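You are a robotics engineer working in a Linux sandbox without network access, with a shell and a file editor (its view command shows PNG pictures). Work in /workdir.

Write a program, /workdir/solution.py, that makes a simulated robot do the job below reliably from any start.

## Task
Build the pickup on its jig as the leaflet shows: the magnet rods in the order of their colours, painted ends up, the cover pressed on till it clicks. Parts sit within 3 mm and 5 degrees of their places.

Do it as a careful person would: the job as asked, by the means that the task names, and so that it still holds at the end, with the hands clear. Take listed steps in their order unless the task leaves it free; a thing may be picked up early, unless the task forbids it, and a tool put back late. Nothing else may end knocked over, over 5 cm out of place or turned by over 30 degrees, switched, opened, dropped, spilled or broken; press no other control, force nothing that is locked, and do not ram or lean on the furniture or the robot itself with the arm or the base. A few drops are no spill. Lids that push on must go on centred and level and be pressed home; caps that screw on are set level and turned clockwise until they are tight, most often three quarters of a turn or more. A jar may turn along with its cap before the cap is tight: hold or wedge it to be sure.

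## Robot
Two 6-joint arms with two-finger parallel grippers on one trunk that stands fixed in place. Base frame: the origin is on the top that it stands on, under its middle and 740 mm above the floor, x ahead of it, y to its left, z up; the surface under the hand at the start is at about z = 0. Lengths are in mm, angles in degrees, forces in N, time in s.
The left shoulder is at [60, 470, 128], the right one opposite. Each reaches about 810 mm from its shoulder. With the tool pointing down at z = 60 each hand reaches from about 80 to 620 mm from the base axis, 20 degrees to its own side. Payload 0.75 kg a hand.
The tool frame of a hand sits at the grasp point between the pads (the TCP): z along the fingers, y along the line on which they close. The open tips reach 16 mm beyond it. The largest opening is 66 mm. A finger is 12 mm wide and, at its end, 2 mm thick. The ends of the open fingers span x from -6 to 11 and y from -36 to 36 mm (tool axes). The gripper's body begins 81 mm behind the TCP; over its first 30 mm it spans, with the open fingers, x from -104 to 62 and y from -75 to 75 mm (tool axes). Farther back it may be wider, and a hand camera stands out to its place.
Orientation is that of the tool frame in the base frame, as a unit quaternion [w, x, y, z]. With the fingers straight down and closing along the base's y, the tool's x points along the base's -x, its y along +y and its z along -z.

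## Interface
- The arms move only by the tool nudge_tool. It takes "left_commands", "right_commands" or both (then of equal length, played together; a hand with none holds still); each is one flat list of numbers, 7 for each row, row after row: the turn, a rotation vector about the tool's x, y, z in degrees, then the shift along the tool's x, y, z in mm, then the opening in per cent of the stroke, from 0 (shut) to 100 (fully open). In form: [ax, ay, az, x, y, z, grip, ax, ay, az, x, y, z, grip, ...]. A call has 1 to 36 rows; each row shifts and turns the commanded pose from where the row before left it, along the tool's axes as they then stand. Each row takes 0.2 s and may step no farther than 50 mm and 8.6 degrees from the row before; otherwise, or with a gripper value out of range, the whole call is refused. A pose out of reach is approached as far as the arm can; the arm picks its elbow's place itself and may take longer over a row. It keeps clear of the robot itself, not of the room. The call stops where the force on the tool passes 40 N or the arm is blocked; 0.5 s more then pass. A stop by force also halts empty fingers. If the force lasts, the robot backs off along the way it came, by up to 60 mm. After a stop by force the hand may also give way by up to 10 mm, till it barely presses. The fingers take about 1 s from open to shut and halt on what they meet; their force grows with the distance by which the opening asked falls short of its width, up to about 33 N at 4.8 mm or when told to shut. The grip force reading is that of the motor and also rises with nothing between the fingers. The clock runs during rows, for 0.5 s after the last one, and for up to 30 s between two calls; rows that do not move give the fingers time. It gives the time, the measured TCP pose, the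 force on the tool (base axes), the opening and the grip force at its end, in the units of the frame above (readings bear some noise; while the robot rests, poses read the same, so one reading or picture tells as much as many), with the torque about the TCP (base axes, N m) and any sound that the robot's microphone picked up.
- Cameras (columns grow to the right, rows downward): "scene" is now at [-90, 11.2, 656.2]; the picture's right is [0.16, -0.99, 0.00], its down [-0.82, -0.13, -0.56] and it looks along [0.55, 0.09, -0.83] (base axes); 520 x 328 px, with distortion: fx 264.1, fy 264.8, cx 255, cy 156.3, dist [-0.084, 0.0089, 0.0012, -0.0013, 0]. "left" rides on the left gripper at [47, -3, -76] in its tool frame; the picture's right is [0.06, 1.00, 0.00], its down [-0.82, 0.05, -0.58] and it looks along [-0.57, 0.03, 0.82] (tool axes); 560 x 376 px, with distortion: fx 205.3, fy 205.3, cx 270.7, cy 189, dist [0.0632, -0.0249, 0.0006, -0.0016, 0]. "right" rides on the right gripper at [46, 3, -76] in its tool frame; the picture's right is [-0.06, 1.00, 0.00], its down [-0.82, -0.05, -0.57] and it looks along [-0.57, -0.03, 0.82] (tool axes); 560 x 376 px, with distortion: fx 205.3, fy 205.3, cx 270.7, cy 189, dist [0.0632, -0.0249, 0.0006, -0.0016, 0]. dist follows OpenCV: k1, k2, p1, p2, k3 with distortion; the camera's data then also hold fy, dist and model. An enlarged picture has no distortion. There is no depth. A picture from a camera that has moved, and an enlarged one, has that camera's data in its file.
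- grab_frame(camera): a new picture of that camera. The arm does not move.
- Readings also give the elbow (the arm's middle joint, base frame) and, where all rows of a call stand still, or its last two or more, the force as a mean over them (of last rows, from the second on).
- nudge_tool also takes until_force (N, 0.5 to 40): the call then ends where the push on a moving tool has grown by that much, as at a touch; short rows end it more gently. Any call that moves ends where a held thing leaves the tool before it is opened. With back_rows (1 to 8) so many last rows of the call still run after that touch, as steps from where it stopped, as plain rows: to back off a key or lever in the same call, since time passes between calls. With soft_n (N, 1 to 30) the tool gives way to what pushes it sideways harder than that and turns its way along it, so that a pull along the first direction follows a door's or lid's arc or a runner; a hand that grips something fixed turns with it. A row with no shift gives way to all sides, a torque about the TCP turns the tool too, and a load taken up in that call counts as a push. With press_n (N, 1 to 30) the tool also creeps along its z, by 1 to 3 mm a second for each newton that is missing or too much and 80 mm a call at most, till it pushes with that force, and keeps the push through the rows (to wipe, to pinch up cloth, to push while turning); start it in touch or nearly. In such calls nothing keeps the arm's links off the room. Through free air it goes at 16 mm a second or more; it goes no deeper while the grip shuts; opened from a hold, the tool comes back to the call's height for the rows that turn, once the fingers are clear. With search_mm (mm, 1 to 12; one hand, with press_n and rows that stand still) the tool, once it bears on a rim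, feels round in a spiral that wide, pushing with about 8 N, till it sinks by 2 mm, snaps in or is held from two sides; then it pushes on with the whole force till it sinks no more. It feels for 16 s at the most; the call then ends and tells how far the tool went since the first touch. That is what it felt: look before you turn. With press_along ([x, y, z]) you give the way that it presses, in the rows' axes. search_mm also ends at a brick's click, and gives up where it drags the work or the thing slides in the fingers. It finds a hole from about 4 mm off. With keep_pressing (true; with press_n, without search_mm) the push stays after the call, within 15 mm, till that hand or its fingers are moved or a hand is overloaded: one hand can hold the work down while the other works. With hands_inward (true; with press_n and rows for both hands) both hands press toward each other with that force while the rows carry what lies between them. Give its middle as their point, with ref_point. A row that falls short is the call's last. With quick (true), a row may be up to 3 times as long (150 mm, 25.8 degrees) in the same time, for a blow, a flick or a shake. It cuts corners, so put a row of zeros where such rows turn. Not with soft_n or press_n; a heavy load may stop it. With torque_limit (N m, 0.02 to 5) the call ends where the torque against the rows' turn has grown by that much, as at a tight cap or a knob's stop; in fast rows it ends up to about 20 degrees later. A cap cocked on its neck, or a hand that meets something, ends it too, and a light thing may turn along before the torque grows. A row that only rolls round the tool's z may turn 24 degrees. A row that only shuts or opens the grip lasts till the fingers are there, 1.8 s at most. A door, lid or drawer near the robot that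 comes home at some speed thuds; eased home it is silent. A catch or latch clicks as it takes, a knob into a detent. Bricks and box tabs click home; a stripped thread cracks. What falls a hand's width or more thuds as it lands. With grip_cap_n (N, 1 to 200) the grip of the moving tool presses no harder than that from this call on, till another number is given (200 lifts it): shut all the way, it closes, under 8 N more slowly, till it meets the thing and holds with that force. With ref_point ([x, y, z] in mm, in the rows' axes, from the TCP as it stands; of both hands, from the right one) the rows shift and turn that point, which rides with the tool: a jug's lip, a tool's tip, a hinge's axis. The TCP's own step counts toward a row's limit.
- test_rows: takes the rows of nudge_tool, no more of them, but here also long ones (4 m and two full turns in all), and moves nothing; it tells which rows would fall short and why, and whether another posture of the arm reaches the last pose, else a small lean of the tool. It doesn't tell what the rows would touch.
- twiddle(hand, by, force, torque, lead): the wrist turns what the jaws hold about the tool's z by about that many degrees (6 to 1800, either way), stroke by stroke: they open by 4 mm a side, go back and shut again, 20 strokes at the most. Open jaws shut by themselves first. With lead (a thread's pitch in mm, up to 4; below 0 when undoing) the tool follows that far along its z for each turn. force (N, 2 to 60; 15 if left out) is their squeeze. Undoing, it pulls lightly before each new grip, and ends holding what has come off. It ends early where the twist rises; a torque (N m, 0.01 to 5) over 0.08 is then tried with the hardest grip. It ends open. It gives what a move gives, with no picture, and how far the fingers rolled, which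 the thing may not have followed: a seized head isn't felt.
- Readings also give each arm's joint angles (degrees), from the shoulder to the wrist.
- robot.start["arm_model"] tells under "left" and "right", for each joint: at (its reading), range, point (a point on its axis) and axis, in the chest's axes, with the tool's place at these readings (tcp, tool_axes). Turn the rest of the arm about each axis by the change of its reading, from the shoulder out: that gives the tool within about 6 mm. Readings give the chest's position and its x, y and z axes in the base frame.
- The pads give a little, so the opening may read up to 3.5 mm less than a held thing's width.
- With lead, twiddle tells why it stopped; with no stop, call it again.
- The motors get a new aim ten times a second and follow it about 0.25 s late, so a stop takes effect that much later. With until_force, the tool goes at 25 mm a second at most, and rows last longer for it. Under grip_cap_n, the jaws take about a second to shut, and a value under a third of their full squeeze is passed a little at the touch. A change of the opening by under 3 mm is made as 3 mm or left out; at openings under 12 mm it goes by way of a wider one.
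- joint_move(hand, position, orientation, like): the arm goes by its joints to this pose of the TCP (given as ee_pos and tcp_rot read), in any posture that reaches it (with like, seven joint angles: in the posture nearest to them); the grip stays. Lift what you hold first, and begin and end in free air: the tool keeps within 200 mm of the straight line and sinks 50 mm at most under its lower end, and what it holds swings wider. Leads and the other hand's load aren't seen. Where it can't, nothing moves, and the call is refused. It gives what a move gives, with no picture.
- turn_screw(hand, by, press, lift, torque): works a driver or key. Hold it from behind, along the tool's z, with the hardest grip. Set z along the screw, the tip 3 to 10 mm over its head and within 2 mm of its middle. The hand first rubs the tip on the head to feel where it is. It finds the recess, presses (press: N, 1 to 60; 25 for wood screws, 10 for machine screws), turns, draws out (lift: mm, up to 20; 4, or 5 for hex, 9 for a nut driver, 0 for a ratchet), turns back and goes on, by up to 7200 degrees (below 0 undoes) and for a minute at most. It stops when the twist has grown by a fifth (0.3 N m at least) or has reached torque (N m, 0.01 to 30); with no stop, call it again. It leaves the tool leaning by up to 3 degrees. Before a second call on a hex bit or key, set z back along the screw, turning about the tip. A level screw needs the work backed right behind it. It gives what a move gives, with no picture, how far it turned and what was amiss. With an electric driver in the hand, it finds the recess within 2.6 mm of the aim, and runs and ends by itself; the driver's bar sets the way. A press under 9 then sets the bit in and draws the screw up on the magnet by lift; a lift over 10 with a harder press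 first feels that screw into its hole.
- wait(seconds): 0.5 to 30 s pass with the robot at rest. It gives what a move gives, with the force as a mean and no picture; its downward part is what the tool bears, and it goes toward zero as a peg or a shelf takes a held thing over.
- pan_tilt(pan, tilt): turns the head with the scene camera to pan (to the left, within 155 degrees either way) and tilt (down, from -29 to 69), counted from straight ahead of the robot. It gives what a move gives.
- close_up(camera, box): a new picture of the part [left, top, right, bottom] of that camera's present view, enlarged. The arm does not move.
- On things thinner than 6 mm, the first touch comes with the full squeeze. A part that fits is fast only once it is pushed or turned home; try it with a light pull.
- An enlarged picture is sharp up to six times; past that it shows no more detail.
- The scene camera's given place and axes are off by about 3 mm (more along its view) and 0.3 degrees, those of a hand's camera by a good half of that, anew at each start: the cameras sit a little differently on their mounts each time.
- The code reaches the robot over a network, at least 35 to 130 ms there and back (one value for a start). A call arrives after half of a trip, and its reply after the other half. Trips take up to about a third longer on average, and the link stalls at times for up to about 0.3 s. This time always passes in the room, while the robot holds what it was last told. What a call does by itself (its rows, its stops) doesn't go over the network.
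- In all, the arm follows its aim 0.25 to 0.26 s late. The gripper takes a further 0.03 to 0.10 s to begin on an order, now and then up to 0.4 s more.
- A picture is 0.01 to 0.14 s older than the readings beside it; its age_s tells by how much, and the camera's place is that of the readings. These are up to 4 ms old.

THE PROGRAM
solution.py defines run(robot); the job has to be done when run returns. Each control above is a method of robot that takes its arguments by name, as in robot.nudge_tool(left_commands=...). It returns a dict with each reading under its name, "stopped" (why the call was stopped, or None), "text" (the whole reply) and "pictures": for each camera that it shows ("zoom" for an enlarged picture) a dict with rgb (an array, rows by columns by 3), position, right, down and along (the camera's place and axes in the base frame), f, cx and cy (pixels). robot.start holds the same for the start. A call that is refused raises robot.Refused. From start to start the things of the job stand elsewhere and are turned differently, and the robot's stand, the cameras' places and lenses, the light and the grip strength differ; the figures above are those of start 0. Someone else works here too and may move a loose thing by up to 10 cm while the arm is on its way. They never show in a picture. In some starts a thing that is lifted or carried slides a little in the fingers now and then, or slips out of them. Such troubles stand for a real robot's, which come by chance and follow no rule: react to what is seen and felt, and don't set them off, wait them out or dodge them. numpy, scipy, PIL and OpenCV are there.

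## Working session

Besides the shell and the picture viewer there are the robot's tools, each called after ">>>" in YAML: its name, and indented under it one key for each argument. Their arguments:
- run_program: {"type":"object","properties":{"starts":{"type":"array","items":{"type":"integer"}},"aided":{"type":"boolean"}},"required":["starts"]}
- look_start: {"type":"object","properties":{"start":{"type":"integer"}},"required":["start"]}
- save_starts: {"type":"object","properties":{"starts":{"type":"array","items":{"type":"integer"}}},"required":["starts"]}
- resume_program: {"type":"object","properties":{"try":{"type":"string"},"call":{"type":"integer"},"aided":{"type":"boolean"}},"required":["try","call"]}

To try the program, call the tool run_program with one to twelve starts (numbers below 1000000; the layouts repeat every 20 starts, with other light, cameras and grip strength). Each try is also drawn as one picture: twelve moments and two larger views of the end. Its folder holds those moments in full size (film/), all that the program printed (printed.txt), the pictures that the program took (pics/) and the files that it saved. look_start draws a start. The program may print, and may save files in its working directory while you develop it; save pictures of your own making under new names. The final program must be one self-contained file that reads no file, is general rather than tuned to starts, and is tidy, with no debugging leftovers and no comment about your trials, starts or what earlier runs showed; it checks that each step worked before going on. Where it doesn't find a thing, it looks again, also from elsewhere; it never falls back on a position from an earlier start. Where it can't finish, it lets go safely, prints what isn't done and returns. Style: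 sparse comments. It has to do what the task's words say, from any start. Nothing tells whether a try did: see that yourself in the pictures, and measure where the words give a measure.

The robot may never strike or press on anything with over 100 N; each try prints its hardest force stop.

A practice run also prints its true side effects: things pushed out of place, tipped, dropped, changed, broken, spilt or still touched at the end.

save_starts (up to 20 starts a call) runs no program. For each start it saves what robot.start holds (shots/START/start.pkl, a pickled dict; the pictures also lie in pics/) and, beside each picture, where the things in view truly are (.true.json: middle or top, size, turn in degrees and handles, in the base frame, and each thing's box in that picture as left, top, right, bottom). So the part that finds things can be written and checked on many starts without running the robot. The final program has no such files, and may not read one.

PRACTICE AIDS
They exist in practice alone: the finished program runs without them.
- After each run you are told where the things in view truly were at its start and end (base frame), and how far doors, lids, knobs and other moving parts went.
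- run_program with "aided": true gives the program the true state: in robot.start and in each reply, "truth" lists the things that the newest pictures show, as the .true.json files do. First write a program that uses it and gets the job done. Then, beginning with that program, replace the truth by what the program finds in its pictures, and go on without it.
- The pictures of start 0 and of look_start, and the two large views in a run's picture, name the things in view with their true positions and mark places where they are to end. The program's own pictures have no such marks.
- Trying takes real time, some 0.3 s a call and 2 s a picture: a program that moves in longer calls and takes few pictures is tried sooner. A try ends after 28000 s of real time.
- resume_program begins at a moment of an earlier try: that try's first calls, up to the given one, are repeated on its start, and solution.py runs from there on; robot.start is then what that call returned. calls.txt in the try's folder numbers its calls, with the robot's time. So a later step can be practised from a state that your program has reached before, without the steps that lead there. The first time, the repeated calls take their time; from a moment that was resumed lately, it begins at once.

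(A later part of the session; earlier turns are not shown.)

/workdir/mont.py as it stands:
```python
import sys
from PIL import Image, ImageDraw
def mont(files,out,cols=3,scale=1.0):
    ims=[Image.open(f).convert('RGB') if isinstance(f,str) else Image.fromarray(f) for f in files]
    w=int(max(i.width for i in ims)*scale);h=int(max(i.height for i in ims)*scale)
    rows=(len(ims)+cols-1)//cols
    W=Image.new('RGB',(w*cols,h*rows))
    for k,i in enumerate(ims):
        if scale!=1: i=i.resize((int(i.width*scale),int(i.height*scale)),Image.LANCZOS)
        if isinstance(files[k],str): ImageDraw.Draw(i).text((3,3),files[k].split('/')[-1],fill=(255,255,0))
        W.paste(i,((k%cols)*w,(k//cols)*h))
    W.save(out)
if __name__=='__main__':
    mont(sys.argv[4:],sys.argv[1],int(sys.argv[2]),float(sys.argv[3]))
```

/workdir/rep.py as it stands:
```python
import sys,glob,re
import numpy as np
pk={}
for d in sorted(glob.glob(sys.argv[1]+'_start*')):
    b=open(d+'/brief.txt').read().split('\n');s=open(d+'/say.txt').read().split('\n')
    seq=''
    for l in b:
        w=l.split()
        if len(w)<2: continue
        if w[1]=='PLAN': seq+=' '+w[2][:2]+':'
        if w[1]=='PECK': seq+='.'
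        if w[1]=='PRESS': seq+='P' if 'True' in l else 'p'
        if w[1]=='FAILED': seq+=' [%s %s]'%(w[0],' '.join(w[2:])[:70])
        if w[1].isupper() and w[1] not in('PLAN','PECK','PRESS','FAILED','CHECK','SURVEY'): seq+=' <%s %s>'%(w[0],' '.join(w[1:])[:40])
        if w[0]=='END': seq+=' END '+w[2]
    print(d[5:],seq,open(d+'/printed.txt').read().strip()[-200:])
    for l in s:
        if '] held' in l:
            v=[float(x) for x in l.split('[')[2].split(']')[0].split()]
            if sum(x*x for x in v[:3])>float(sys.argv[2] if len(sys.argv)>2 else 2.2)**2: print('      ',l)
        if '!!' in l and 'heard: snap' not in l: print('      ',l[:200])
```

>>> run_program:
  starts: [1042,2043,3044,4045,5046,6048,7049,8050,9051,10062,11074,12095]

```text
start 1042: the program ran to its end; ended at 445 s after 297 calls; force stops 0; side effects: none; picture: runs/026_start1042/film.png
truly, at the start (base frame, mm): copper base plate middle [230.0, 210.0, 19.0], turned -90.0 degrees; wound bobbin middle [306.0, 241.0, 17.0], turned 69.0 degrees; short magnet rod middle [406.0, 137.0, 18.0], turned -42.0 degrees; medium magnet rod middle [218.0, 41.0, 19.0], turned 60.0 degrees; long magnet rod middle [240.0, -176.0, 20.0], turned -90.0 degrees; long magnet rod middle [300.0, -80.0, 20.0], turned -90.0 degrees; short magnet rod middle [201.0, -48.0, 18.0], turned -9.0 degrees; medium magnet rod middle [228.0, -224.0, 19.0], turned -105.0 degrees; white pickup cover middle [391.0, -87.0, 16.0], turned -142.0 degrees; pickup jig middle [275.0, 40.0, 26.0], turned -90.0 degrees; brown parts board middle [295.0, 40.0, 9.0], turned -90.0 degrees; pickup leaflet middle [546.0, 75.0, 133.0], turned -91.0 degrees
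truly, at the end (base frame, mm): copper base plate middle [276.0, 41.0, 36.0], turned 90.0 degrees; wound bobbin middle [270.0, 41.0, 45.0], turned -90.0 degrees; short magnet rod middle [275.0, 67.0, 46.0], turned -112.0 degrees; medium magnet rod middle [275.0, 15.0, 47.0], turned 124.0 degrees; long magnet rod middle [275.0, 46.0, 48.0], turned -117.0 degrees; long magnet rod middle [275.0, 36.0, 48.0], turned -79.0 degrees; short magnet rod middle [276.0, 25.0, 46.0], turned 4.0 degrees; medium magnet rod middle [275.0, 56.0, 47.0], turned -4.0 degrees; white pickup cover middle [275.0, 41.0, 47.0], turned -90.0 degrees; pickup jig middle [275.0, 41.0, 26.0], turned -90.0 degrees; brown parts board middle [295.0, 40.0, 9.0], turned -90.0 degrees; pickup leaflet middle [546.0, 75.0, 133.0], turned -91.0 degrees

start 2043: the program ran to its end; ended at 438 s after 283 calls; force stops 0; side effects: none; picture: runs/026_start2043/film.png
truly, at the start (base frame, mm): copper base plate middle [130.0, 210.0, 19.0], turned -90.0 degrees; wound bobbin middle [274.0, 241.0, 17.0], turned -172.0 degrees; short magnet rod middle [255.0, -151.0, 18.0], turned -19.0 degrees; long magnet rod middle [200.0, -80.0, 20.0], turned -90.0 degrees; white pickup cover middle [296.0, 160.0, 16.0], turned -132.0 degrees; pickup leaflet middle [454.0, 102.0, 133.0], turned -89.0 degrees; pickup jig middle [175.0, 40.0, 26.0], turned -90.0 degrees; brown parts board middle [195.0, 40.0, 9.0], turned -90.0 degrees
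truly, at the end (base frame, mm): copper base plate middle [175.0, 39.0, 36.0], turned -90.0 degrees; wound bobbin middle [170.0, 39.0, 45.0], turned -90.0 degrees; short magnet rod middle [175.0, 23.0, 46.0], turned 79.0 degrees; medium magnet rod middle [175.0, 13.0, 47.0], turned -16.0 degrees; long magnet rod middle [175.0, 44.0, 48.0], turned 6.0 degrees; long magnet rod middle [175.0, 34.0, 48.0], turned -33.0 degrees; short magnet rod middle [175.0, 65.0, 46.0], turned 58.0 degrees; medium magnet rod middle [175.0, 55.0, 47.0], turned -13.0 degrees; white pickup cover middle [175.0, 39.0, 47.0], turned 90.0 degrees; pickup leaflet middle [454.0, 102.0, 133.0], turned -89.0 degrees; pickup jig middle [175.0, 39.0, 26.0], turned -90.0 degrees; brown parts board middle [195.0, 40.0, 9.0], turned -90.0 degrees

start 3044: the program ran to its end; ended at 438 s after 278 calls; force stops 0; side effects: none; picture: runs/026_start3044/film.png
truly, at the start (base frame, mm): copper base plate middle [230.0, 210.0, 19.0], turned -90.0 degrees; wound bobbin middle [288.0, 255.0, 17.0], turned -81.0 degrees; short magnet rod middle [392.0, 139.0, 18.0], turned 47.0 degrees; long magnet rod middle [240.0, -176.0, 20.0], turned -90.0 degrees; long magnet rod middle [300.0, -80.0, 20.0], turned -90.0 degrees; short magnet rod middle [211.0, 147.0, 18.0], turned 28.0 degrees; white pickup cover middle [366.0, -83.0, 16.0], turned -173.0 degrees; pickup jig middle [275.0, 40.0, 26.0], turned -90.0 degrees; brown parts board middle [295.0, 40.0, 9.0], turned -90.0 degrees; pickup leaflet middle [558.0, 11.0, 133.0], turned -89.0 degrees
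truly, at the end (base frame, mm): copper base plate middle [275.0, 41.0, 36.0], turned 90.0 degrees; wound bobbin middle [270.0, 41.0, 45.0], turned -90.0 degrees; short magnet rod middle [275.0, 25.0, 46.0], turned -13.0 degrees; medium magnet rod middle [275.0, 57.0, 47.0], turned 17.0 degrees; long magnet rod middle [275.0, 46.0, 48.0], turned -127.0 degrees; long magnet rod middle [275.0, 36.0, 48.0], turned -27.0 degrees; short magnet rod middle [275.0, 67.0, 46.0], turned -68.0 degrees; medium magnet rod middle [275.0, 15.0, 47.0], turned -163.0 degrees; white pickup cover middle [275.0, 41.0, 47.0], turned 90.0 degrees; pickup jig middle [275.0, 41.0, 26.0], turned -90.0 degrees; brown parts board middle [295.0, 40.0, 9.0], turned -90.0 degrees; pickup leaflet middle [558.0, 11.0, 133.0], turned -89.0 degrees

start 4045: the program ran to its end; ended at 659 s after 458 calls; force stops 0; side effects: none; picture: runs/026_start4045/film.png
truly, at the start (base frame, mm): copper base plate middle [130.0, 210.0, 19.0], turned -90.0 degrees; wound bobbin middle [202.0, 204.0, 17.0], turned -130.0 degrees; short magnet rod middle [271.0, 82.0, 18.0], turned 147.0 degrees; medium magnet rod middle [283.0, -225.0, 19.0], turned -37.0 degrees; long magnet rod middle [200.0, -80.0, 20.0], turned -90.0 degrees; short magnet rod middle [255.0, -253.0, 9.0], turned 140.0 degrees; medium magnet rod middle [165.0, -158.0, 19.0], turned -143.0 degrees; white pickup cover middle [285.0, 255.0, 16.0], turned 132.0 degrees; pickup leaflet middle [450.0, 97.0, 133.0], turned -88.0 degrees; brown parts board middle [195.0, 40.0, 9.0], turned -90.0 degrees; pickup jig middle [175.0, 40.0, 26.0], turned -90.0 degrees
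truly, at the end (base frame, mm): copper base plate middle [176.0, 40.0, 36.0], turned -90.0 degrees; wound bobbin middle [170.0, 40.0, 45.0], turned -90.0 degrees; short magnet rod middle [175.0, 66.0, 46.0], turned 84.0 degrees; medium magnet rod middle [176.0, 14.0, 47.0], turned 83.0 degrees; long magnet rod middle [175.0, 45.0, 48.0], turned -6.0 degrees; long magnet rod middle [176.0, 35.0, 48.0], turned -26.0 degrees; short magnet rod middle [176.0, 24.0, 46.0], turned -101.0 degrees; medium magnet rod middle [176.0, 55.0, 47.0], turned 159.0 degrees; white pickup cover middle [176.0, 40.0, 47.0], turned 90.0 degrees; pickup leaflet middle [450.0, 97.0, 133.0], turned -88.0 degrees; pickup jig middle [175.0, 40.0, 26.0], turned -90.0 degrees; brown parts board middle [195.0, 40.0, 9.0], turned -90.0 degrees

start 5046: the program ran to its end; ended at 462 s after 299 calls; force stops 0; side effects: none; picture: runs/026_start5046/film.png
truly, at the start (base frame, mm): copper base plate middle [230.0, 210.0, 19.0], turned -90.0 degrees; wound bobbin middle [371.0, 111.0, 17.0], turned 125.0 degrees; short magnet rod middle [347.0, -59.0, 18.0], turned -156.0 degrees; medium magnet rod middle [199.0, -118.0, 19.0], turned -86.0 degrees; long magnet rod middle [240.0, -176.0, 20.0], turned -90.0 degrees; long magnet rod middle [300.0, -80.0, 20.0], turned -90.0 degrees; short magnet rod middle [181.0, -21.0, 18.0], turned 100.0 degrees; medium magnet rod middle [334.0, -200.0, 19.0], turned -108.0 degrees; white pickup cover middle [376.0, 246.0, 16.0], turned 100.0 degrees; pickup jig middle [275.0, 40.0, 26.0], turned -90.0 degrees; brown parts board middle [295.0, 40.0, 9.0], turned -90.0 degrees; pickup leaflet middle [551.0, 29.0, 133.0], turned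 -92.0 degrees
truly, at the end (base frame, mm): copper base plate middle [276.0, 39.0, 36.0], turned 90.0 degrees; wound bobbin middle [271.0, 39.0, 45.0], turned -90.0 degrees; short magnet rod middle [276.0, 24.0, 46.0], turned -125.0 degrees; medium magnet rod middle [276.0, 55.0, 47.0], turned -18.0 degrees; long magnet rod middle [275.0, 44.0, 48.0], turned -123.0 degrees; long magnet rod middle [276.0, 34.0, 48.0], turned -76.0 degrees; short magnet rod middle [276.0, 65.0, 46.0], turned 59.0 degrees; medium magnet rod middle [276.0, 13.0, 47.0], turned -10.0 degrees; white pickup cover middle [276.0, 39.0, 47.0], turned -90.0 degrees; pickup jig middle [275.0, 39.0, 26.0], turned -90.0 degrees; brown parts board middle [295.0, 40.0, 9.0], turned -90.0 degrees; pickup leaflet middle [551.0, 29.0, 133.0], turned -92.0 degrees

start 6048: the program ran to its end; ended at 476 s after 294 calls; force stops 0; side effects: none; picture: runs/026_start6048/film.png
truly, at the start (base frame, mm): copper base plate middle [230.0, 160.0, 19.0], turned -90.0 degrees; wound bobbin middle [377.0, -73.0, 17.0], turned -42.0 degrees; short magnet rod middle [397.0, -206.0, 18.0], turned 1.0 degrees; medium magnet rod middle [188.0, 78.0, 19.0], turned -125.0 degrees; long magnet rod middle [300.0, -130.0, 20.0], turned -90.0 degrees; short magnet rod middle [280.0, -163.0, 18.0], turned -77.0 degrees; medium magnet rod middle [320.0, -200.0, 19.0], turned 78.0 degrees; white pickup cover middle [407.0, 92.0, 16.0], turned 95.0 degrees; pickup jig middle [275.0, -10.0, 26.0], turned -90.0 degrees; brown parts board middle [295.0, -10.0, 9.0], turned -90.0 degrees; pickup leaflet middle [559.0, -38.0, 133.0], turned -87.0 degrees
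truly, at the end (base frame, mm): copper base plate middle [275.0, -10.0, 36.0], turned -90.0 degrees; wound bobbin middle [270.0, -10.0, 45.0], turned -90.0 degrees; short magnet rod middle [275.0, -26.0, 46.0], turned 122.0 degrees; medium magnet rod middle [275.0, -36.0, 47.0], turned -104.0 degrees; long magnet rod middle [275.0, -5.0, 48.0], turned 15.0 degrees; long magnet rod middle [275.0, -15.0, 48.0], turned -106.0 degrees; short magnet rod middle [275.0, 16.0, 46.0], turned 11.0 degrees; medium magnet rod middle [275.0, 5.0, 47.0], turned 69.0 degrees; white pickup cover middle [275.0, -10.0, 47.0], turned -90.0 degrees; pickup jig middle [275.0, -11.0, 26.0], turned -90.0 degrees; brown parts board middle [295.0, -10.0, 9.0], turned -90.0 degrees; pickup leaflet middle [559.0, -38.0, 133.0], turned -87.0 degrees

start 7049: the program ran to its end; ended at 452 s after 281 calls; force stops 0; side effects: none; picture: runs/026_start7049/film.png
truly, at the start (base frame, mm): copper base plate middle [230.0, 210.0, 19.0], turned -90.0 degrees; wound bobbin middle [374.0, -45.0, 17.0], turned -157.0 degrees; short magnet rod middle [360.0, 54.0, 18.0], turned -80.0 degrees; long magnet rod middle [240.0, -176.0, 20.0], turned -90.0 degrees; long magnet rod middle [300.0, -80.0, 20.0], turned -90.0 degrees; short magnet rod middle [219.0, -105.0, 18.0], turned 71.0 degrees; medium magnet rod middle [267.0, -156.0, 19.0], turned 103.0 degrees; white pickup cover middle [295.0, 148.0, 16.0], turned -148.0 degrees; pickup jig middle [275.0, 40.0, 26.0], turned -90.0 degrees; brown parts board middle [295.0, 40.0, 9.0], turned -90.0 degrees; pickup leaflet middle [544.0, -8.0, 133.0], turned -90.0 degrees
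truly, at the end (base frame, mm): copper base plate middle [275.0, 39.0, 36.0], turned 90.0 degrees; wound bobbin middle [270.0, 39.0, 45.0], turned -90.0 degrees; short magnet rod middle [275.0, 23.0, 46.0], turned -35.0 degrees; medium magnet rod middle [275.0, 13.0, 47.0], turned 163.0 degrees; long magnet rod middle [275.0, 44.0, 48.0], turned -119.0 degrees; long magnet rod middle [275.0, 34.0, 48.0], turned -23.0 degrees; short magnet rod middle [275.0, 65.0, 46.0], turned 118.0 degrees; medium magnet rod middle [275.0, 55.0, 47.0], turned -177.0 degrees; white pickup cover middle [275.0, 39.0, 47.0], turned -89.0 degrees; pickup jig middle [275.0, 39.0, 26.0], turned -90.0 degrees; brown parts board middle [295.0, 40.0, 9.0], turned -90.0 degrees; pickup leaflet middle [544.0, -8.0, 133.0], turned -90.0 degrees

start 8050: the program ran to its end; ended at 470 s after 306 calls; force stops 0; side effects: none; picture: runs/026_start8050/film.png
truly, at the start (base frame, mm): copper base plate middle [180.0, 210.0, 19.0], turned -90.0 degrees; wound bobbin middle [322.0, 139.0, 17.0], turned 120.0 degrees; short magnet rod middle [385.0, 18.0, 9.0], turned -26.0 degrees; long magnet rod middle [250.0, -80.0, 20.0], turned -90.0 degrees; white pickup cover middle [349.0, 257.0, 16.0], turned 174.0 degrees; pickup leaflet middle [515.0, 31.0, 133.0], turned -89.0 degrees; pickup jig middle [225.0, 40.0, 26.0], turned -90.0 degrees; brown parts board middle [245.0, 40.0, 9.0], turned -90.0 degrees
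truly, at the end (base frame, mm): copper base plate middle [225.0, 39.0, 36.0], turned -90.0 degrees; wound bobbin middle [220.0, 39.0, 45.0], turned -90.0 degrees; short magnet rod middle [225.0, 24.0, 46.0], turned -43.0 degrees; medium magnet rod middle [225.0, 13.0, 47.0], turned -35.0 degrees; long magnet rod middle [225.0, 44.0, 48.0], turned -1.0 degrees; long magnet rod middle [225.0, 34.0, 48.0], turned -32.0 degrees; short magnet rod middle [225.0, 65.0, 46.0], turned -165.0 degrees; medium magnet rod middle [225.0, 54.0, 47.0], turned 24.0 degrees; white pickup cover middle [225.0, 39.0, 47.0], turned -90.0 degrees; pickup jig middle [225.0, 39.0, 26.0], turned -90.0 degrees; brown parts board middle [245.0, 40.0, 9.0], turned -90.0 degrees; pickup leaflet middle [515.0, 31.0, 133.0], turned -89.0 degrees

start 9051: the program ran to its end; ended at 416 s after 281 calls; force stops 0; side effects: none; picture: runs/026_start9051/film.png
truly, at the start (base frame, mm): copper base plate middle [180.0, 110.0, 19.0], turned -90.0 degrees; wound bobbin middle [350.0, -58.0, 17.0], turned -107.0 degrees; short magnet rod middle [237.0, 23.0, 18.0], turned 125.0 degrees; long magnet rod middle [190.0, -276.0, 20.0], turned -90.0 degrees; long magnet rod middle [250.0, -180.0, 20.0], turned -90.0 degrees; medium magnet rod middle [275.0, -245.0, 19.0], turned -56.0 degrees; white pickup cover middle [326.0, -157.0, 16.0], turned -147.0 degrees; pickup leaflet middle [507.0, -21.0, 133.0], turned -88.0 degrees; pickup jig middle [225.0, -60.0, 26.0], turned -90.0 degrees; brown parts board middle [245.0, -60.0, 9.0], turned -90.0 degrees
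truly, at the end (base frame, mm): copper base plate middle [225.0, -59.0, 36.0], turned -90.0 degrees; wound bobbin middle [220.0, -59.0, 45.0], turned -90.0 degrees; short magnet rod middle [226.0, -74.0, 46.0], turned 129.0 degrees; medium magnet rod middle [226.0, -85.0, 47.0], turned -78.0 degrees; long magnet rod middle [226.0, -54.0, 48.0], turned 18.0 degrees; long magnet rod middle [225.0, -64.0, 48.0], turned -119.0 degrees; short magnet rod middle [225.0, -33.0, 46.0], turned 55.0 degrees; medium magnet rod middle [225.0, -43.0, 47.0], turned -70.0 degrees; white pickup cover middle [225.0, -59.0, 47.0], turned -90.0 degrees; pickup jig middle [225.0, -59.0, 26.0], turned -90.0 degrees; brown parts board middle [245.0, -60.0, 9.0], turned -90.0 degrees; pickup leaflet middle [507.0, -21.0, 133.0], turned -88.0 degrees

start 10062: the program ran to its end; ended at 469 s after 300 calls; force stops 0; side effects: none; picture: runs/026_start10062/film.png
truly, at the start (base frame, mm): copper base plate middle [230.0, 210.0, 19.0], turned -90.0 degrees; wound bobbin middle [306.0, 241.0, 17.0], turned 69.0 degrees; short magnet rod middle [406.0, 137.0, 18.0], turned -42.0 degrees; long magnet rod middle [240.0, -176.0, 20.0], turned -90.0 degrees; short magnet rod middle [201.0, -48.0, 18.0], turned -9.0 degrees; medium magnet rod middle [228.0, -224.0, 19.0], turned -105.0 degrees; white pickup cover middle [391.0, -87.0, 16.0], turned -142.0 degrees; pickup jig middle [275.0, 40.0, 26.0], turned -90.0 degrees; brown parts board middle [295.0, 40.0, 9.0], turned -90.0 degrees; pickup leaflet middle [546.0, 75.0, 133.0], turned -91.0 degrees
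truly, at the end (base frame, mm): copper base plate middle [276.0, 40.0, 36.0], turned 90.0 degrees; wound bobbin middle [270.0, 40.0, 45.0], turned -90.0 degrees; short magnet rod middle [275.0, 66.0, 46.0], turned -74.0 degrees; medium magnet rod middle [275.0, 14.0, 47.0], turned 124.0 degrees; long magnet rod middle [275.0, 45.0, 48.0], turned -125.0 degrees; long magnet rod middle [275.0, 35.0, 48.0], turned -30.0 degrees; short magnet rod middle [275.0, 25.0, 46.0], turned -4.0 degrees; medium magnet rod middle [275.0, 56.0, 47.0], turned 1.0 degrees; white pickup cover middle [276.0, 40.0, 47.0], turned -90.0 degrees; pickup jig middle [275.0, 40.0, 26.0], turned -90.0 degrees; brown parts board middle [295.0, 40.0, 9.0], turned -90.0 degrees; pickup leaflet middle [546.0, 75.0, 133.0], turned -91.0 degrees

start 11074: the program ran to its end; ended at 459 s after 301 calls; force stops 0; side effects: none; picture: runs/026_start11074/film.png
truly, at the start (base frame, mm): copper base plate middle [130.0, 210.0, 19.0], turned -90.0 degrees; wound bobbin middle [270.0, 179.0, 17.0], turned -50.0 degrees; short magnet rod middle [227.0, -44.0, 18.0], turned -29.0 degrees; medium magnet rod middle [283.0, -193.0, 19.0], turned -109.0 degrees; short magnet rod middle [335.0, -245.0, 9.0], turned 108.0 degrees; white pickup cover middle [281.0, -12.0, 16.0], turned -14.0 degrees; pickup leaflet middle [463.0, 70.0, 133.0], turned -89.0 degrees; brown parts board middle [195.0, 40.0, 9.0], turned -90.0 degrees; pickup jig middle [175.0, 40.0, 26.0], turned -90.0 degrees
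truly, at the end (base frame, mm): copper base plate middle [175.0, 41.0, 36.0], turned -90.0 degrees; wound bobbin middle [170.0, 41.0, 45.0], turned -90.0 degrees; short magnet rod middle [175.0, 25.0, 46.0], turned 5.0 degrees; medium magnet rod middle [175.0, 15.0, 47.0], turned -1.0 degrees; long magnet rod middle [175.0, 46.0, 48.0], turned -4.0 degrees; long magnet rod middle [175.0, 36.0, 48.0], turned -33.0 degrees; short magnet rod middle [176.0, 67.0, 46.0], turned -142.0 degrees; medium magnet rod middle [175.0, 56.0, 47.0], turned 43.0 degrees; white pickup cover middle [175.0, 41.0, 47.0], turned -90.0 degrees; pickup leaflet middle [463.0, 70.0, 133.0], turned -89.0 degrees; pickup jig middle [175.0, 41.0, 26.0], turned -90.0 degrees; brown parts board middle [195.0, 40.0, 9.0], turned -90.0 degrees

start 12095: the program ran to its end; ended at 470 s after 293 calls; force stops 0; side effects: none; picture: runs/026_start12095/film.png
truly, at the start (base frame, mm): copper base plate middle [230.0, 160.0, 19.0], turned -90.0 degrees; wound bobbin middle [407.0, 0.0, 17.0], turned -144.0 degrees; short magnet rod middle [398.0, -80.0, 18.0], turned 14.0 degrees; medium magnet rod middle [377.0, -250.0, 19.0], turned 34.0 degrees; long magnet rod middle [240.0, -226.0, 20.0], turned -90.0 degrees; long magnet rod middle [300.0, -130.0, 20.0], turned -90.0 degrees; medium magnet rod middle [232.0, -266.0, 19.0], turned 152.0 degrees; white pickup cover middle [385.0, 84.0, 16.0], turned -19.0 degrees; pickup jig middle [275.0, -10.0, 26.0], turned -90.0 degrees; brown parts board middle [295.0, -10.0, 9.0], turned -90.0 degrees; pickup leaflet middle [560.0, -10.0, 133.0], turned -90.0 degrees
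truly, at the end (base frame, mm): copper base plate middle [275.0, -11.0, 36.0], turned -90.0 degrees; wound bobbin middle [270.0, -11.0, 45.0], turned -90.0 degrees; short magnet rod middle [275.0, -27.0, 46.0], turned 56.0 degrees; medium magnet rod middle [275.0, -37.0, 47.0], turned 46.0 degrees; long magnet rod middle [275.0, -6.0, 48.0], turned 15.0 degrees; long magnet rod middle [275.0, -16.0, 48.0], turned -15.0 degrees; short magnet rod middle [275.0, 15.0, 46.0], turned -134.0 degrees; medium magnet rod middle [275.0, 5.0, 47.0], turned 131.0 degrees; white pickup cover middle [275.0, -11.0, 47.0], turned -90.0 degrees; pickup jig middle [275.0, -11.0, 26.0], turned -90.0 degrees; brown parts board middle [295.0, -10.0, 9.0], turned -90.0 degrees; pickup leaflet middle [560.0, -10.0, 133.0], turned -90.0 degrees
```

```bash
cd /workdir && python3 rep.py runs/026; cp solution.py good_026.py; cp -r src src_026; cat runs/026_start4045/brief.txt | cut -c1-200
```

```text
026_start10062  pl:..... bo:. re:. re:. ye:. ye:. bl:. bl:. co:.P END 469.4 
       [95 129s] held bobbin [-0.12 -0.06 -3.78 -0.16 -0.19  0.21] 0.73
026_start1042  pl:. bo:. re:. re:.. ye:. ye:. bl:. bl:. co:.P END 445.4 
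       [50 58s] held plate [-0.17  0.02 -3.53  0.22  0.71 -0.2 ] 0.7
026_start11074  pl:. bo:. re:. re:.. ye:. ye:. bl:. bl:. co:..P END 459.1 
       [285 433s] held cover [ 1.    0.    1.99  0.3  -3.83  0.29] 0.64
026_start12095  pl:. bo:. re:. re:. ye:. ye:. bl:. bl:. co:..P END 469.7 
026_start2043  pl:. bo:. re:. re:. ye:. ye:. bl:. bl:. co:.P END 438.0 
026_start3044  pl:. bo:. re:. re:.. ye:. ye:. bl:. bl:. co:.P END 438.3 
026_start4045  pl:. bo:. re:............... <234 LOST? )> [234 the red rod does not go into its place] <234 PUTBACK red rod> re:. re:. ye:. ye:. bl:. bl:. co:.P END 659.2 
       [74 90s] held bobbin [-0.27 -0.06 -3.01 -0.57 -1.13 -0.21] 0.59
026_start5046  pl:.... bo:. re:. re:. ye:. ye:. bl:. bl:. co:.P END 461.8 
       [97 125s] held bobbin [-1.36 -0.15 -1.84 -0.16  1.22  0.28] 0.6
026_start6048  pl:. bo:. re:. re:. ye:. ye:.. bl:. bl:. co:.P END 475.6 
026_start7049  pl:. bo:. re:. re:. ye:. ye:. bl:. bl:. co:.P END 451.8 
026_start8050  pl:. bo:. re:. re:. ye:. ye:. bl:. bl:. co:.P END 469.6 
       [54 60s] held plate [-0.09  0.09 -2.59  0.32  2.08 -0.42] 0.8
026_start9051  pl:. bo:. re:. re:. ye:. ye:. bl:. bl:. co:.P END 416.0 
16 SURVEY pla[135, 213, 18] bob[211, 204, 9] cov[291, 259, 9] red[277, 85, 9] red[260, -250, 0] yel[288, -222, 9] yel[170, -155, 9] blu[206, -77, 9] blu[145, -173, 9]
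32 PLAN plate [135.3 213.2  18. ] 0.0 4.0 left [-0.  4.  0.]
56 PECK plate [ 0.2  0.2 -6.3 -0.2  0.4 -0. ]
61 CHECK plate 1.5 0.8 1.0
61 PLAN bobbin [211.4 204.4   9. ] 0.0 3.5 left [-0. 12.  0.]
85 PECK bobbin [-0.4  0.2 -4.6  0.1  2.3  0. ]
90 CHECK bobbin 0.3 0.7 0.9
90 PLAN red rod [ 260.4 -249.9    0. ] 0.0 4.8 right [-0. 12.  0.]
128 PECK red rod [-1.2  0.3 -0.5 -0.2 -0.1  0.4]
136 PECK red rod [ 0.5  0.1 -0.6 -0.4 -0.3 -0. ]
141 PECK red rod [-0.6  0.8 -0.6 -0.2 -0.3 -0.3]
146 PECK red rod [-0.3  0.6 -0.6 -0.2 -0.2  0. ]
154 PECK red rod [-0.9 -0.2 -0.6 -0.3 -0.1 -0.2]
170 PECK red rod [-1.2  0.3 -0.6  0.   0.1  0.3]
177 PECK red rod [-1.2  0.3 -0.6 -0.1 -0.2 -0. ]
185 PECK red rod [-0.5  1.  -0.6  0.1  0.1  0. ]
191 PECK red rod [-1.2  0.1 -0.4 -0.1 -0.2 -0. ]
196 PECK red rod [-0.2 -0.5 -0.6 -0.3 -0.3 -0.1]
209 PECK red rod [ 0.2  0.3 -0.6 -0.1 -0.   0.1]
214 PECK red rod [-0.8  0.5 -0.6 -0.   0.3 -0.2]
222 PECK red rod [-1.3 -0.2 -0.4 -0.1  0.2 -0.4]
230 PECK red rod [-1.   0.4 -0.5  0.1  0.4 -0.3]
234 PECK red rod [-0.8  0.5 -0.6  0.2  0.3 -0.2]
234 LOST? )
<run_path>.Failed: the red rod does not go into its place
234 FAILED the red rod does not go into its place
234 PUTBACK red rod
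261 SURVEY cov[291, 259, 9] red[277, 85, 9] red[256, -256, 0] yel[288, -222, 9] yel[170, -155, 9] blu[206, -77, 9] blu[145, -173, 9]
261 PLAN red rod [276.5  85.3   9. ] 0.0 5.9 left [-0. 12.  0.]
280 PECK red rod [ 0.7  0.2 -4.6  0.3 -1.1 -0.3]
286 CHECK red rod 0.2 0.8 1.0
286 PLAN red rod [ 255.7 -256.4    0. ] 0.0 8.7 right [-0. 12.  0.]
311 PECK red rod [-0.  -0.3 -6.1 -0.6 -1.1  0. ]
317 CHECK red rod 0.8 0.8 1.0
317 PLAN yellow rod [ 170.1 -154.9    9. ] 0.0 4.0 right [-0. 12.  0.]
339 PECK yellow rod [ 0.1  0.1 -7.7 -0.5 -1.  -0.2]
345 CHECK yellow rod 0.9 0.8 1.0
345 PLAN yellow rod [ 288.2 -222.1    9. ] 0.0 4.0 right [-0. 12.  0.]
365 PECK yellow rod [ 0.5  0.1 -5.7 -0.4 -1.2  0.3]
371 CHECK yellow rod 0.8 1.0 1.0
371 PLAN blue rod [ 145.2 -173.     9. ] 0.0 3.8 right [-0. 12.  0.]
395 PECK blue rod [-0.   0.1 -5.5 -0.3 -0.9  0.5]
401 CHECK blue rod 0.9 0.9 1.0
401 PLAN blue rod [205.5 -77.    9. ] 0.0 4.7 right [-0. 12.  0.]
422 PECK blue rod [-0.7 -0.1 -5.9 -0.6 -1.  -0. ]
428 CHECK blue rod 0.6 0.9 1.0
428 PLAN cover [291.2 259.    9. ] 0.0 5.3 left [-0.  4.  0.]
448 PECK cover [  0.1   0.3 -10.   -0.2  -0.8   0.4]
450 PRESS True
456 CHECK cover 1.5 0.7 0.8
END 458 659.2
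```

```bash
cd /workdir && awk -F'[][ ]' '$2>=112 && $2<=235' runs/026_start4045/say.txt | cut -c1-130 | head -120
```

```text
[112 158s] see red rod [ 0.13  0.   -0.02 -0.   -0.03 -0.  ] 0.91
[112 158s] grasp miss [-0.7   2.66 -3.33  1.88 -0.65 -0.39] 0.0
[113 160s] gap 3.8
[116 165s] foot 0.4 54.42 4.96
[116 165s] held red rod [-0.81 -0.02  0.05 -0.    0.39 -0.  ] 0.77
[120 172s] base jig [ 0.14  1.04 -0.1   0.16 -0.36  0.04] 0.84
[122 174s] hole bobbin [-0.15 -0.54 -0.22  0.14 -0.03 -0.23] 0.68
[122 174s] trim [ 0.01 -0.28] -0.6 0.24
[123 176s] trim [-1.  -0.1] 1.12 0.2
[124 178s] trim [0.25 1.24] 2.37 0.22
[125 178s] trim [0.31 1.36] 2.42 0.23
[128 182s] hole bobbin [-0.29 -0.01 -0.08 -0.08 -0.03 -0.16] 0.72
[128 182s] PECK red rod [-1.16  0.33 -0.46 -0.23 -0.08  0.39]
[130 183s] hole bobbin [0.27 0.25 0.25 0.04 0.05 0.28] 0.72
[130 183s] trim [-1.38 -1.61] 3.71 -0.21
[131 184s] trim [-0.93 -1.26] 2.58 -0.21
[132 185s] trim [-0.12  0.69] 2.23 -0.26
[133 187s] trim [0.54 1.64] 2.88 -0.29
[136 190s] hole bobbin [-0.51 -0.11 -0.23  0.08 -0.   -0.26] 0.75
[136 190s] PECK red rod [ 0.52  0.07 -0.62 -0.39 -0.29 -0.04]
[138 192s] hole bobbin [ 0.28  0.06  0.31 -0.03  0.05  0.13] 0.74
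[138 192s] trim [-0.63  0.2 ] 2.63 -0.3
[139 193s] trim [-0.48  0.2 ] 2.56 -0.27
[141 196s] hole bobbin [-0.23 -0.25 -0.25  0.03 -0.09  0.15] 0.68
[141 196s] PECK red rod [-0.58  0.77 -0.6  -0.22 -0.27 -0.33]
[143 198s] hole bobbin [ 0.07  0.    0.26  0.09 -0.01 -0.1 ] 0.75
[143 198s] trim [-0.98 -0.91] 1.47 0.01
[144 199s] trim [-0.53  0.09] 2.5 -0.05
[146 202s] hole bobbin [-0.29  0.07 -0.21 -0.1  -0.02 -0.07] 0.71
[146 202s] PECK red rod [-0.26  0.61 -0.63 -0.2  -0.23  0.01]
[148 204s] hole bobbin [ 0.37 -0.19  0.12  0.01  0.04 -0.04] 0.73
[148 204s] trim [-1.34 -0.29] 2.0 -0.27
[149 205s] trim [-0.24  0.64] 2.39 -0.18
[150 206s] trim [0.66 1.94] 2.51 -0.19
[151 207s] trim [-0.5  -2.33] 3.15 -0.19
[154 210s] hole bobbin [-0.47  0.42 -0.2   0.09  0.    0.04] 0.71
[154 210s] PECK red rod [-0.92 -0.16 -0.59 -0.32 -0.14 -0.24]
[158 216s] foot -0.2 89.42 6.24
[158 216s] held red rod [ 0.07 -0.01 -0.12 -0.   -0.21  0.  ] 0.77
[162 221s] base jig [ 0.5  -0.3   0.18 -0.36  0.01  0.16] 0.81
[164 223s] hole bobbin [-0.45  0.19 -0.11  0.24  0.02 -0.16] 0.75
[164 223s] trim [ 1.08 -0.01] 5.84 0.31
[165 225s] trim [1.37 0.77] -0.41 0.24
[166 226s] trim [-0.01  0.63] 6.95 0.34
[167 227s] trim [-0.4  -0.35] 1.49 0.32
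[170 232s] hole bobbin [-0.17 -0.28  0.    0.02 -0.08  0.  ] 0.69
[170 232s] PECK red rod [-1.22  0.33 -0.61  0.    0.06  0.28]
[172 234s] hole bobbin [0.06 0.34 0.07 0.09 0.03 0.  ] 0.77
[172 234s] trim [-0.62 -0.66] 3.65 -0.01
[173 235s] trim [0.6  0.59] 3.7 0.0
[174 235s] trim [0.7  0.79] 3.74 0.0
[175 236s] trim [0.09 0.11] 4.79 -0.01
[177 239s] hole bobbin [ 0.27 -0.01  0.1   0.01 -0.07  0.  ] 0.7
[177 239s] PECK red rod [-1.23  0.31 -0.58 -0.05 -0.16 -0.04]
[179 241s] hole bobbin [-0.48 -0.07  0.17  0.04  0.04 -0.  ] 0.74
[179 241s] trim [-0.39  0.91] 3.39 -0.06
[180 242s] trim [-0.19  1.79] 3.49 -0.05
[181 243s] trim [ 0.47 -0.46] 3.5 -0.09
[182 244s] trim [ 0.31 -0.96] 3.57 -0.09
[185 247s] hole bobbin [ 0.06 -0.3  -0.19 -0.13 -0.02 -0.08] 0.7
[185 247s] PECK red rod [-0.49  0.97 -0.62  0.13  0.06  0.  ]
[187 249s] hole bobbin [0.13 0.14 0.03 0.02 0.07 0.15] 0.69
[187 249s] trim [-0.73 -1.1 ] 4.85 -0.23
[188 251s] trim [-0.87  0.1 ] -0.26 -0.2
[189 252s] trim [0.15 0.49] 4.06 -0.27
[191 255s] hole bobbin [ 0.39  0.17 -0.56 -0.1  -0.   -0.21] 0.71
[191 255s] PECK red rod [-1.22  0.15 -0.41 -0.13 -0.16 -0.04]
[193 257s] hole bobbin [-0.46 -0.07  0.57  0.14  0.03  0.04] 0.79
[193 257s] trim [-0.74 -1.65] 2.14 -0.05
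[194 258s] trim [ 0.27 -0.25] 2.22 -0.06
[196 261s] hole bobbin [-0.06  0.33 -0.08 -0.05  0.02  0.05] 0.76
[196 261s] PECK red rod [-0.21 -0.5  -0.6  -0.3  -0.3  -0.12]
[200 267s] foot 0.0 72.9 5.76
[200 267s] held red rod [-0.03  0.   -0.03  0.   -0.01  0.  ] 0.68
[204 271s] base jig [ 0.08 -0.36  0.04 -0.07  0.02  0.19] 0.85
[206 273s] hole bobbin [ 0.61  0.25 -0.04  0.17  0.01 -0.17] 0.71
[206 273s] trim [-0.71 -1.61] 3.57 0.04
[207 274s] trim [ 0.35 -0.03] 2.78 0.1
[209 277s] hole bobbin [-0.3  -0.09 -0.15 -0.01 -0.04 -0.1 ] 0.69
[209 277s] PECK red rod [ 0.22  0.33 -0.56 -0.11 -0.04  0.14]
[211 279s] hole bobbin [0.16 0.04 0.21 0.01 0.05 0.13] 0.77
[211 279s] trim [-0.71  0.04] 4.9 -0.22
[212 280s] trim [0.01 0.46] 3.97 -0.23
[214 283s] hole bobbin [-0.09 -0.12 -0.34 -0.12 -0.05 -0.1 ] 0.75
[214 283s] PECK red rod [-0.85  0.46 -0.56 -0.02  0.27 -0.16]
[216 285s] hole bobbin [-0.82  0.12  0.28  0.14  0.07  0.02] 0.68
[216 285s] trim [-0.01  0.67] 4.87 -0.29
[217 287s] trim [0.14 2.5 ] 4.87 -0.31
[218 288s] trim [ 0.06 -0.61] 5.51 -0.32
[219 290s] trim [-0.58 -0.55] 3.72 -0.46
[222 293s] hole bobbin [ 0.55 -0.12 -0.22 -0.09 -0.01  0.07] 0.72
[222 293s] PECK red rod [-1.28 -0.18 -0.45 -0.09  0.2  -0.4 ]
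[224 295s] hole bobbin [0.   0.14 0.09 0.08 0.04 0.  ] 0.71
[224 295s] trim [0.57 1.83] 5.2 -0.4
[225 297s] trim [0.53 0.34] 5.31 -0.26
[226 298s] trim [-0.68 -0.58] 5.49 -0.28
[227 300s] trim [0.89 1.31] 5.42 -0.35
[230 304s] hole bobbin [-0.18 -0.15  0.03 -0.11 -0.11 -0.01] 0.74
[230 304s] PECK red rod [-1.01  0.42 -0.48  0.12  0.44 -0.27]
[232 306s] hole bobbin [ 0.   -0.02  0.21  0.12 -0.01  0.07] 0.75
[232 306s] trim [-0.52 -0.1 ] 3.33 -0.28
[234 309s] hole bobbin [-0.11 -0.26 -0.2  -0.08 -0.08 -0.12] 0.75
[234 309s] PECK red rod [-0.77  0.48 -0.56  0.16  0.28 -0.21]
[234 309s] LOST? )
[234 309s] FAILED the red rod does not go into its place
[234 309s] PUTBACK red rod
```

```bash
cd /workdir && python3 mont.py pics/m.png 3 1 $(ls runs/026_start4045/o0{128,136,141,146,196,209}_hole*.jpg); python3 - <<'E'
import glob,numpy as np
R=[]
for d in sorted(glob.glob('/workdir/runs/02[56]_start*')):
    first=True
    for l in open(d+'/brief.txt'):
        if 'PLAN' in l: hand=l.split('] ')[1].split()[2] if 'REPLAN' not in l else hand; first=True
        if 'PECK' in l and 'rod' in l:
            v=[float(x) for x in l.split('[')[1].split(']')[0].split()];R.append((hand,first,v[:3]));first=False
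for h in 'left','right':
    for f in True,False:
        a=np.array([r[2] for r in R if r[0]==h and r[1]==f]).reshape(-1,3)
        print(h,f,len(a),'in',(a[:,2]<-1.3).sum(),'miss',a[a[:,2]>-1.3][:,:2].round(1).tolist())
E
```

```text
left True 24 in 21 miss [[-1.0, -0.8], [-2.0, 1.3], [1.5, 0.2]]
left False 3 in 3 miss []
right True 121 in 114 miss [[-1.9, 0.6], [-3.3, 0.3], [-1.8, 0.5], [-2.0, 1.0], [-1.2, 0.3]]
right False 22 in 8 miss [[0.5, 0.1], [-0.6, 0.8], [-0.3, 0.6], [-0.9, -0.2], [-1.2, 0.3], [-1.2, 0.3], [-0.5, 1.0], [-1.2, 0.1], [-0.2, -0.5], [0.2, 0.3], [-0.8, 0.5], [-1.3, -0.2], [-1.0, 0.4], [-0.8, 0.5]]
```

View /workdir/pics/m.png

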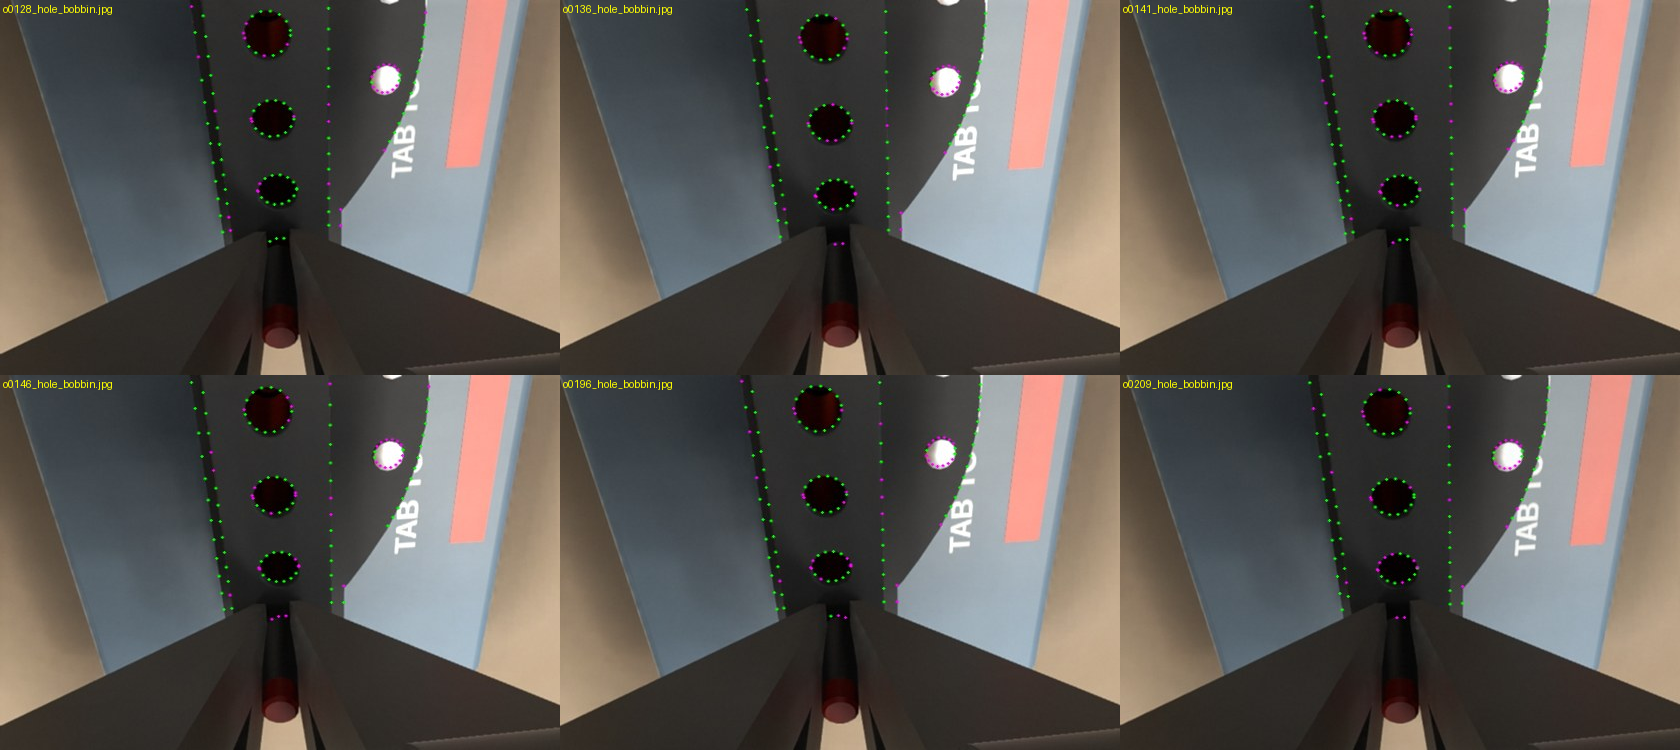

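```bash
cd /workdir && awk -F'[][ ]' '($2>=92 && $2<=113)||($2>=286 && $2<=312)' runs/026_start4045/say.txt | cut -c1-130; ls runs/026_start4045/ | grep -E "o0(1[01]|29|30|31)"; python3 mont.py pics/m.png 3 1 runs/026_start4045/o0112_see_red.jpg runs/026_start4045/o0116_held_red.jpg runs/026_start4045/o0158_held_red.jpg $(ls runs/026_start4045/o0{29,30}*_held_red.jpg | head -1) $(ls runs/026_start4045/o03{0,1}*_hole_bobbin.jpg | head -2)
```

```text
[94 136s] see red rod [ 4.38  5.59 -0.36 -0.01 -0.03 -0.  ] 0.77
[96 139s] see red rod [ 0.55 -0.4   0.68  0.03 -0.12 -0.  ] 0.91
[97 141s] trim [-0.37 -1.1 ] 3.0 0.13
[98 142s] trim [-0.92 -1.92] 2.76 0.04
[99 144s] trim [-0.95 -1.95] 2.78 0.13
[100 145s] trim [-0.79 -1.9 ] 2.94 -0.09
[102 147s] see red rod [ 0.21  0.01 -0.27 -0.01 -0.04  0.  ] 0.95
[102 147s] grasp miss [-0.63  3.26 -3.02  0.29 -0.23 -0.31] 0.0
[102 147s] trim [-0.95 -1.66] 3.09 0.08
[103 148s] trim [-0.97 -1.79] 3.22 -0.06
[104 150s] trim [-0.8  -1.73] 3.17 -0.02
[105 151s] trim [-0.61 -1.65] 3.35 0.0
[107 152s] see red rod [ 0.17  0.05  0.01 -0.01 -0.03  0.  ] 0.89
[107 152s] grasp miss [-0.6   3.29 -3.17  1.29 -0.61 -0.44] 0.0
[107 152s] trim [-0.84 -1.37] 3.25 0.02
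[108 154s] trim [-0.68 -1.41] 3.3 -0.07
[109 156s] trim [-0.55 -1.39] 3.36 -0.16
[110 157s] trim [-0.41 -0.98] 3.46 -0.17
[112 158s] see red rod [ 0.13  0.   -0.02 -0.   -0.03 -0.  ] 0.91
[112 158s] grasp miss [-0.7   2.66 -3.33  1.88 -0.65 -0.39] 0.0
[113 160s] gap 3.8
[286 380s] check red rod [ 0.15  0.06 -0.07 -0.01  0.01  0.  ] 0.8
[286 380s] CHECK red rod 0.18 0.8 1.0
[286 380s] PLAN red rod [ 255.71 -256.45    0.  ] 0.0 8.7 right [-0. 12.  0.]
[290 394s] see red rod [ 4.56  5.65 -0.52  0.07 -0.16 -0.  ] 0.82
[292 396s] see red rod [ 0.72 -0.51  1.13  0.03 -0.1  -0.  ] 0.82
[293 398s] trim [ 0.83 -2.48] -0.63 0.69
[294 399s] trim [ 0.49 -2.22] -0.63 0.56
[295 400s] trim [ 0.45 -0.75] -0.65 0.68
[296 400s] see red rod [-0.07  0.03 -0.31 -0.   -0.02  0.  ] 0.86
[296 400s] grasp miss [ 1.03  0.34  0.28  0.45 -0.33 -0.62] 0.0
[297 402s] gap 3.8
[300 407s] foot 0.8 42.7 4.63
[300 407s] held red rod [-0.25 -0.02 -0.   -0.01  0.78 -0.  ] 0.82
[303 413s] base jig [ 0.52 -0.35 -0.02  0.12  0.31  0.18] 0.72
[305 415s] hole bobbin [-0.11 -0.24  0.56 -0.11  0.37 -0.39] 0.67
[305 415s] trim [-2.65 -1.35] 2.63 0.24
[306 416s] trim [-1.97 -1.39] 2.68 0.33
[307 417s] trim [-0.39  0.87] 2.12 0.26
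[308 418s] trim [ 0.68 -0.66] 2.12 0.54
[311 422s] hole bobbin [ 0.12 -0.27 -0.04  0.1  -0.02  0.32] 0.53
[311 422s] PECK red rod [-0.04 -0.25 -6.14 -0.64 -1.09  0.03]
o0102_see_red.jpg
o0107_see_red.jpg
o0112_see_red.jpg
o0116_held_red.jpg
o0290_see_red.jpg
o0292_see_red.jpg
o0296_see_red.jpg
o0300_held_red.jpg
o0303_base_jig.jpg
o0305_hole_bobbin.jpg
o0311_hole_bobbin.jpg
o0316_check_jig.jpg
o0317_check_red.jpgls: cannot access 'runs/026_start4045/o029*_held_red.jpg': No such file or directory
```

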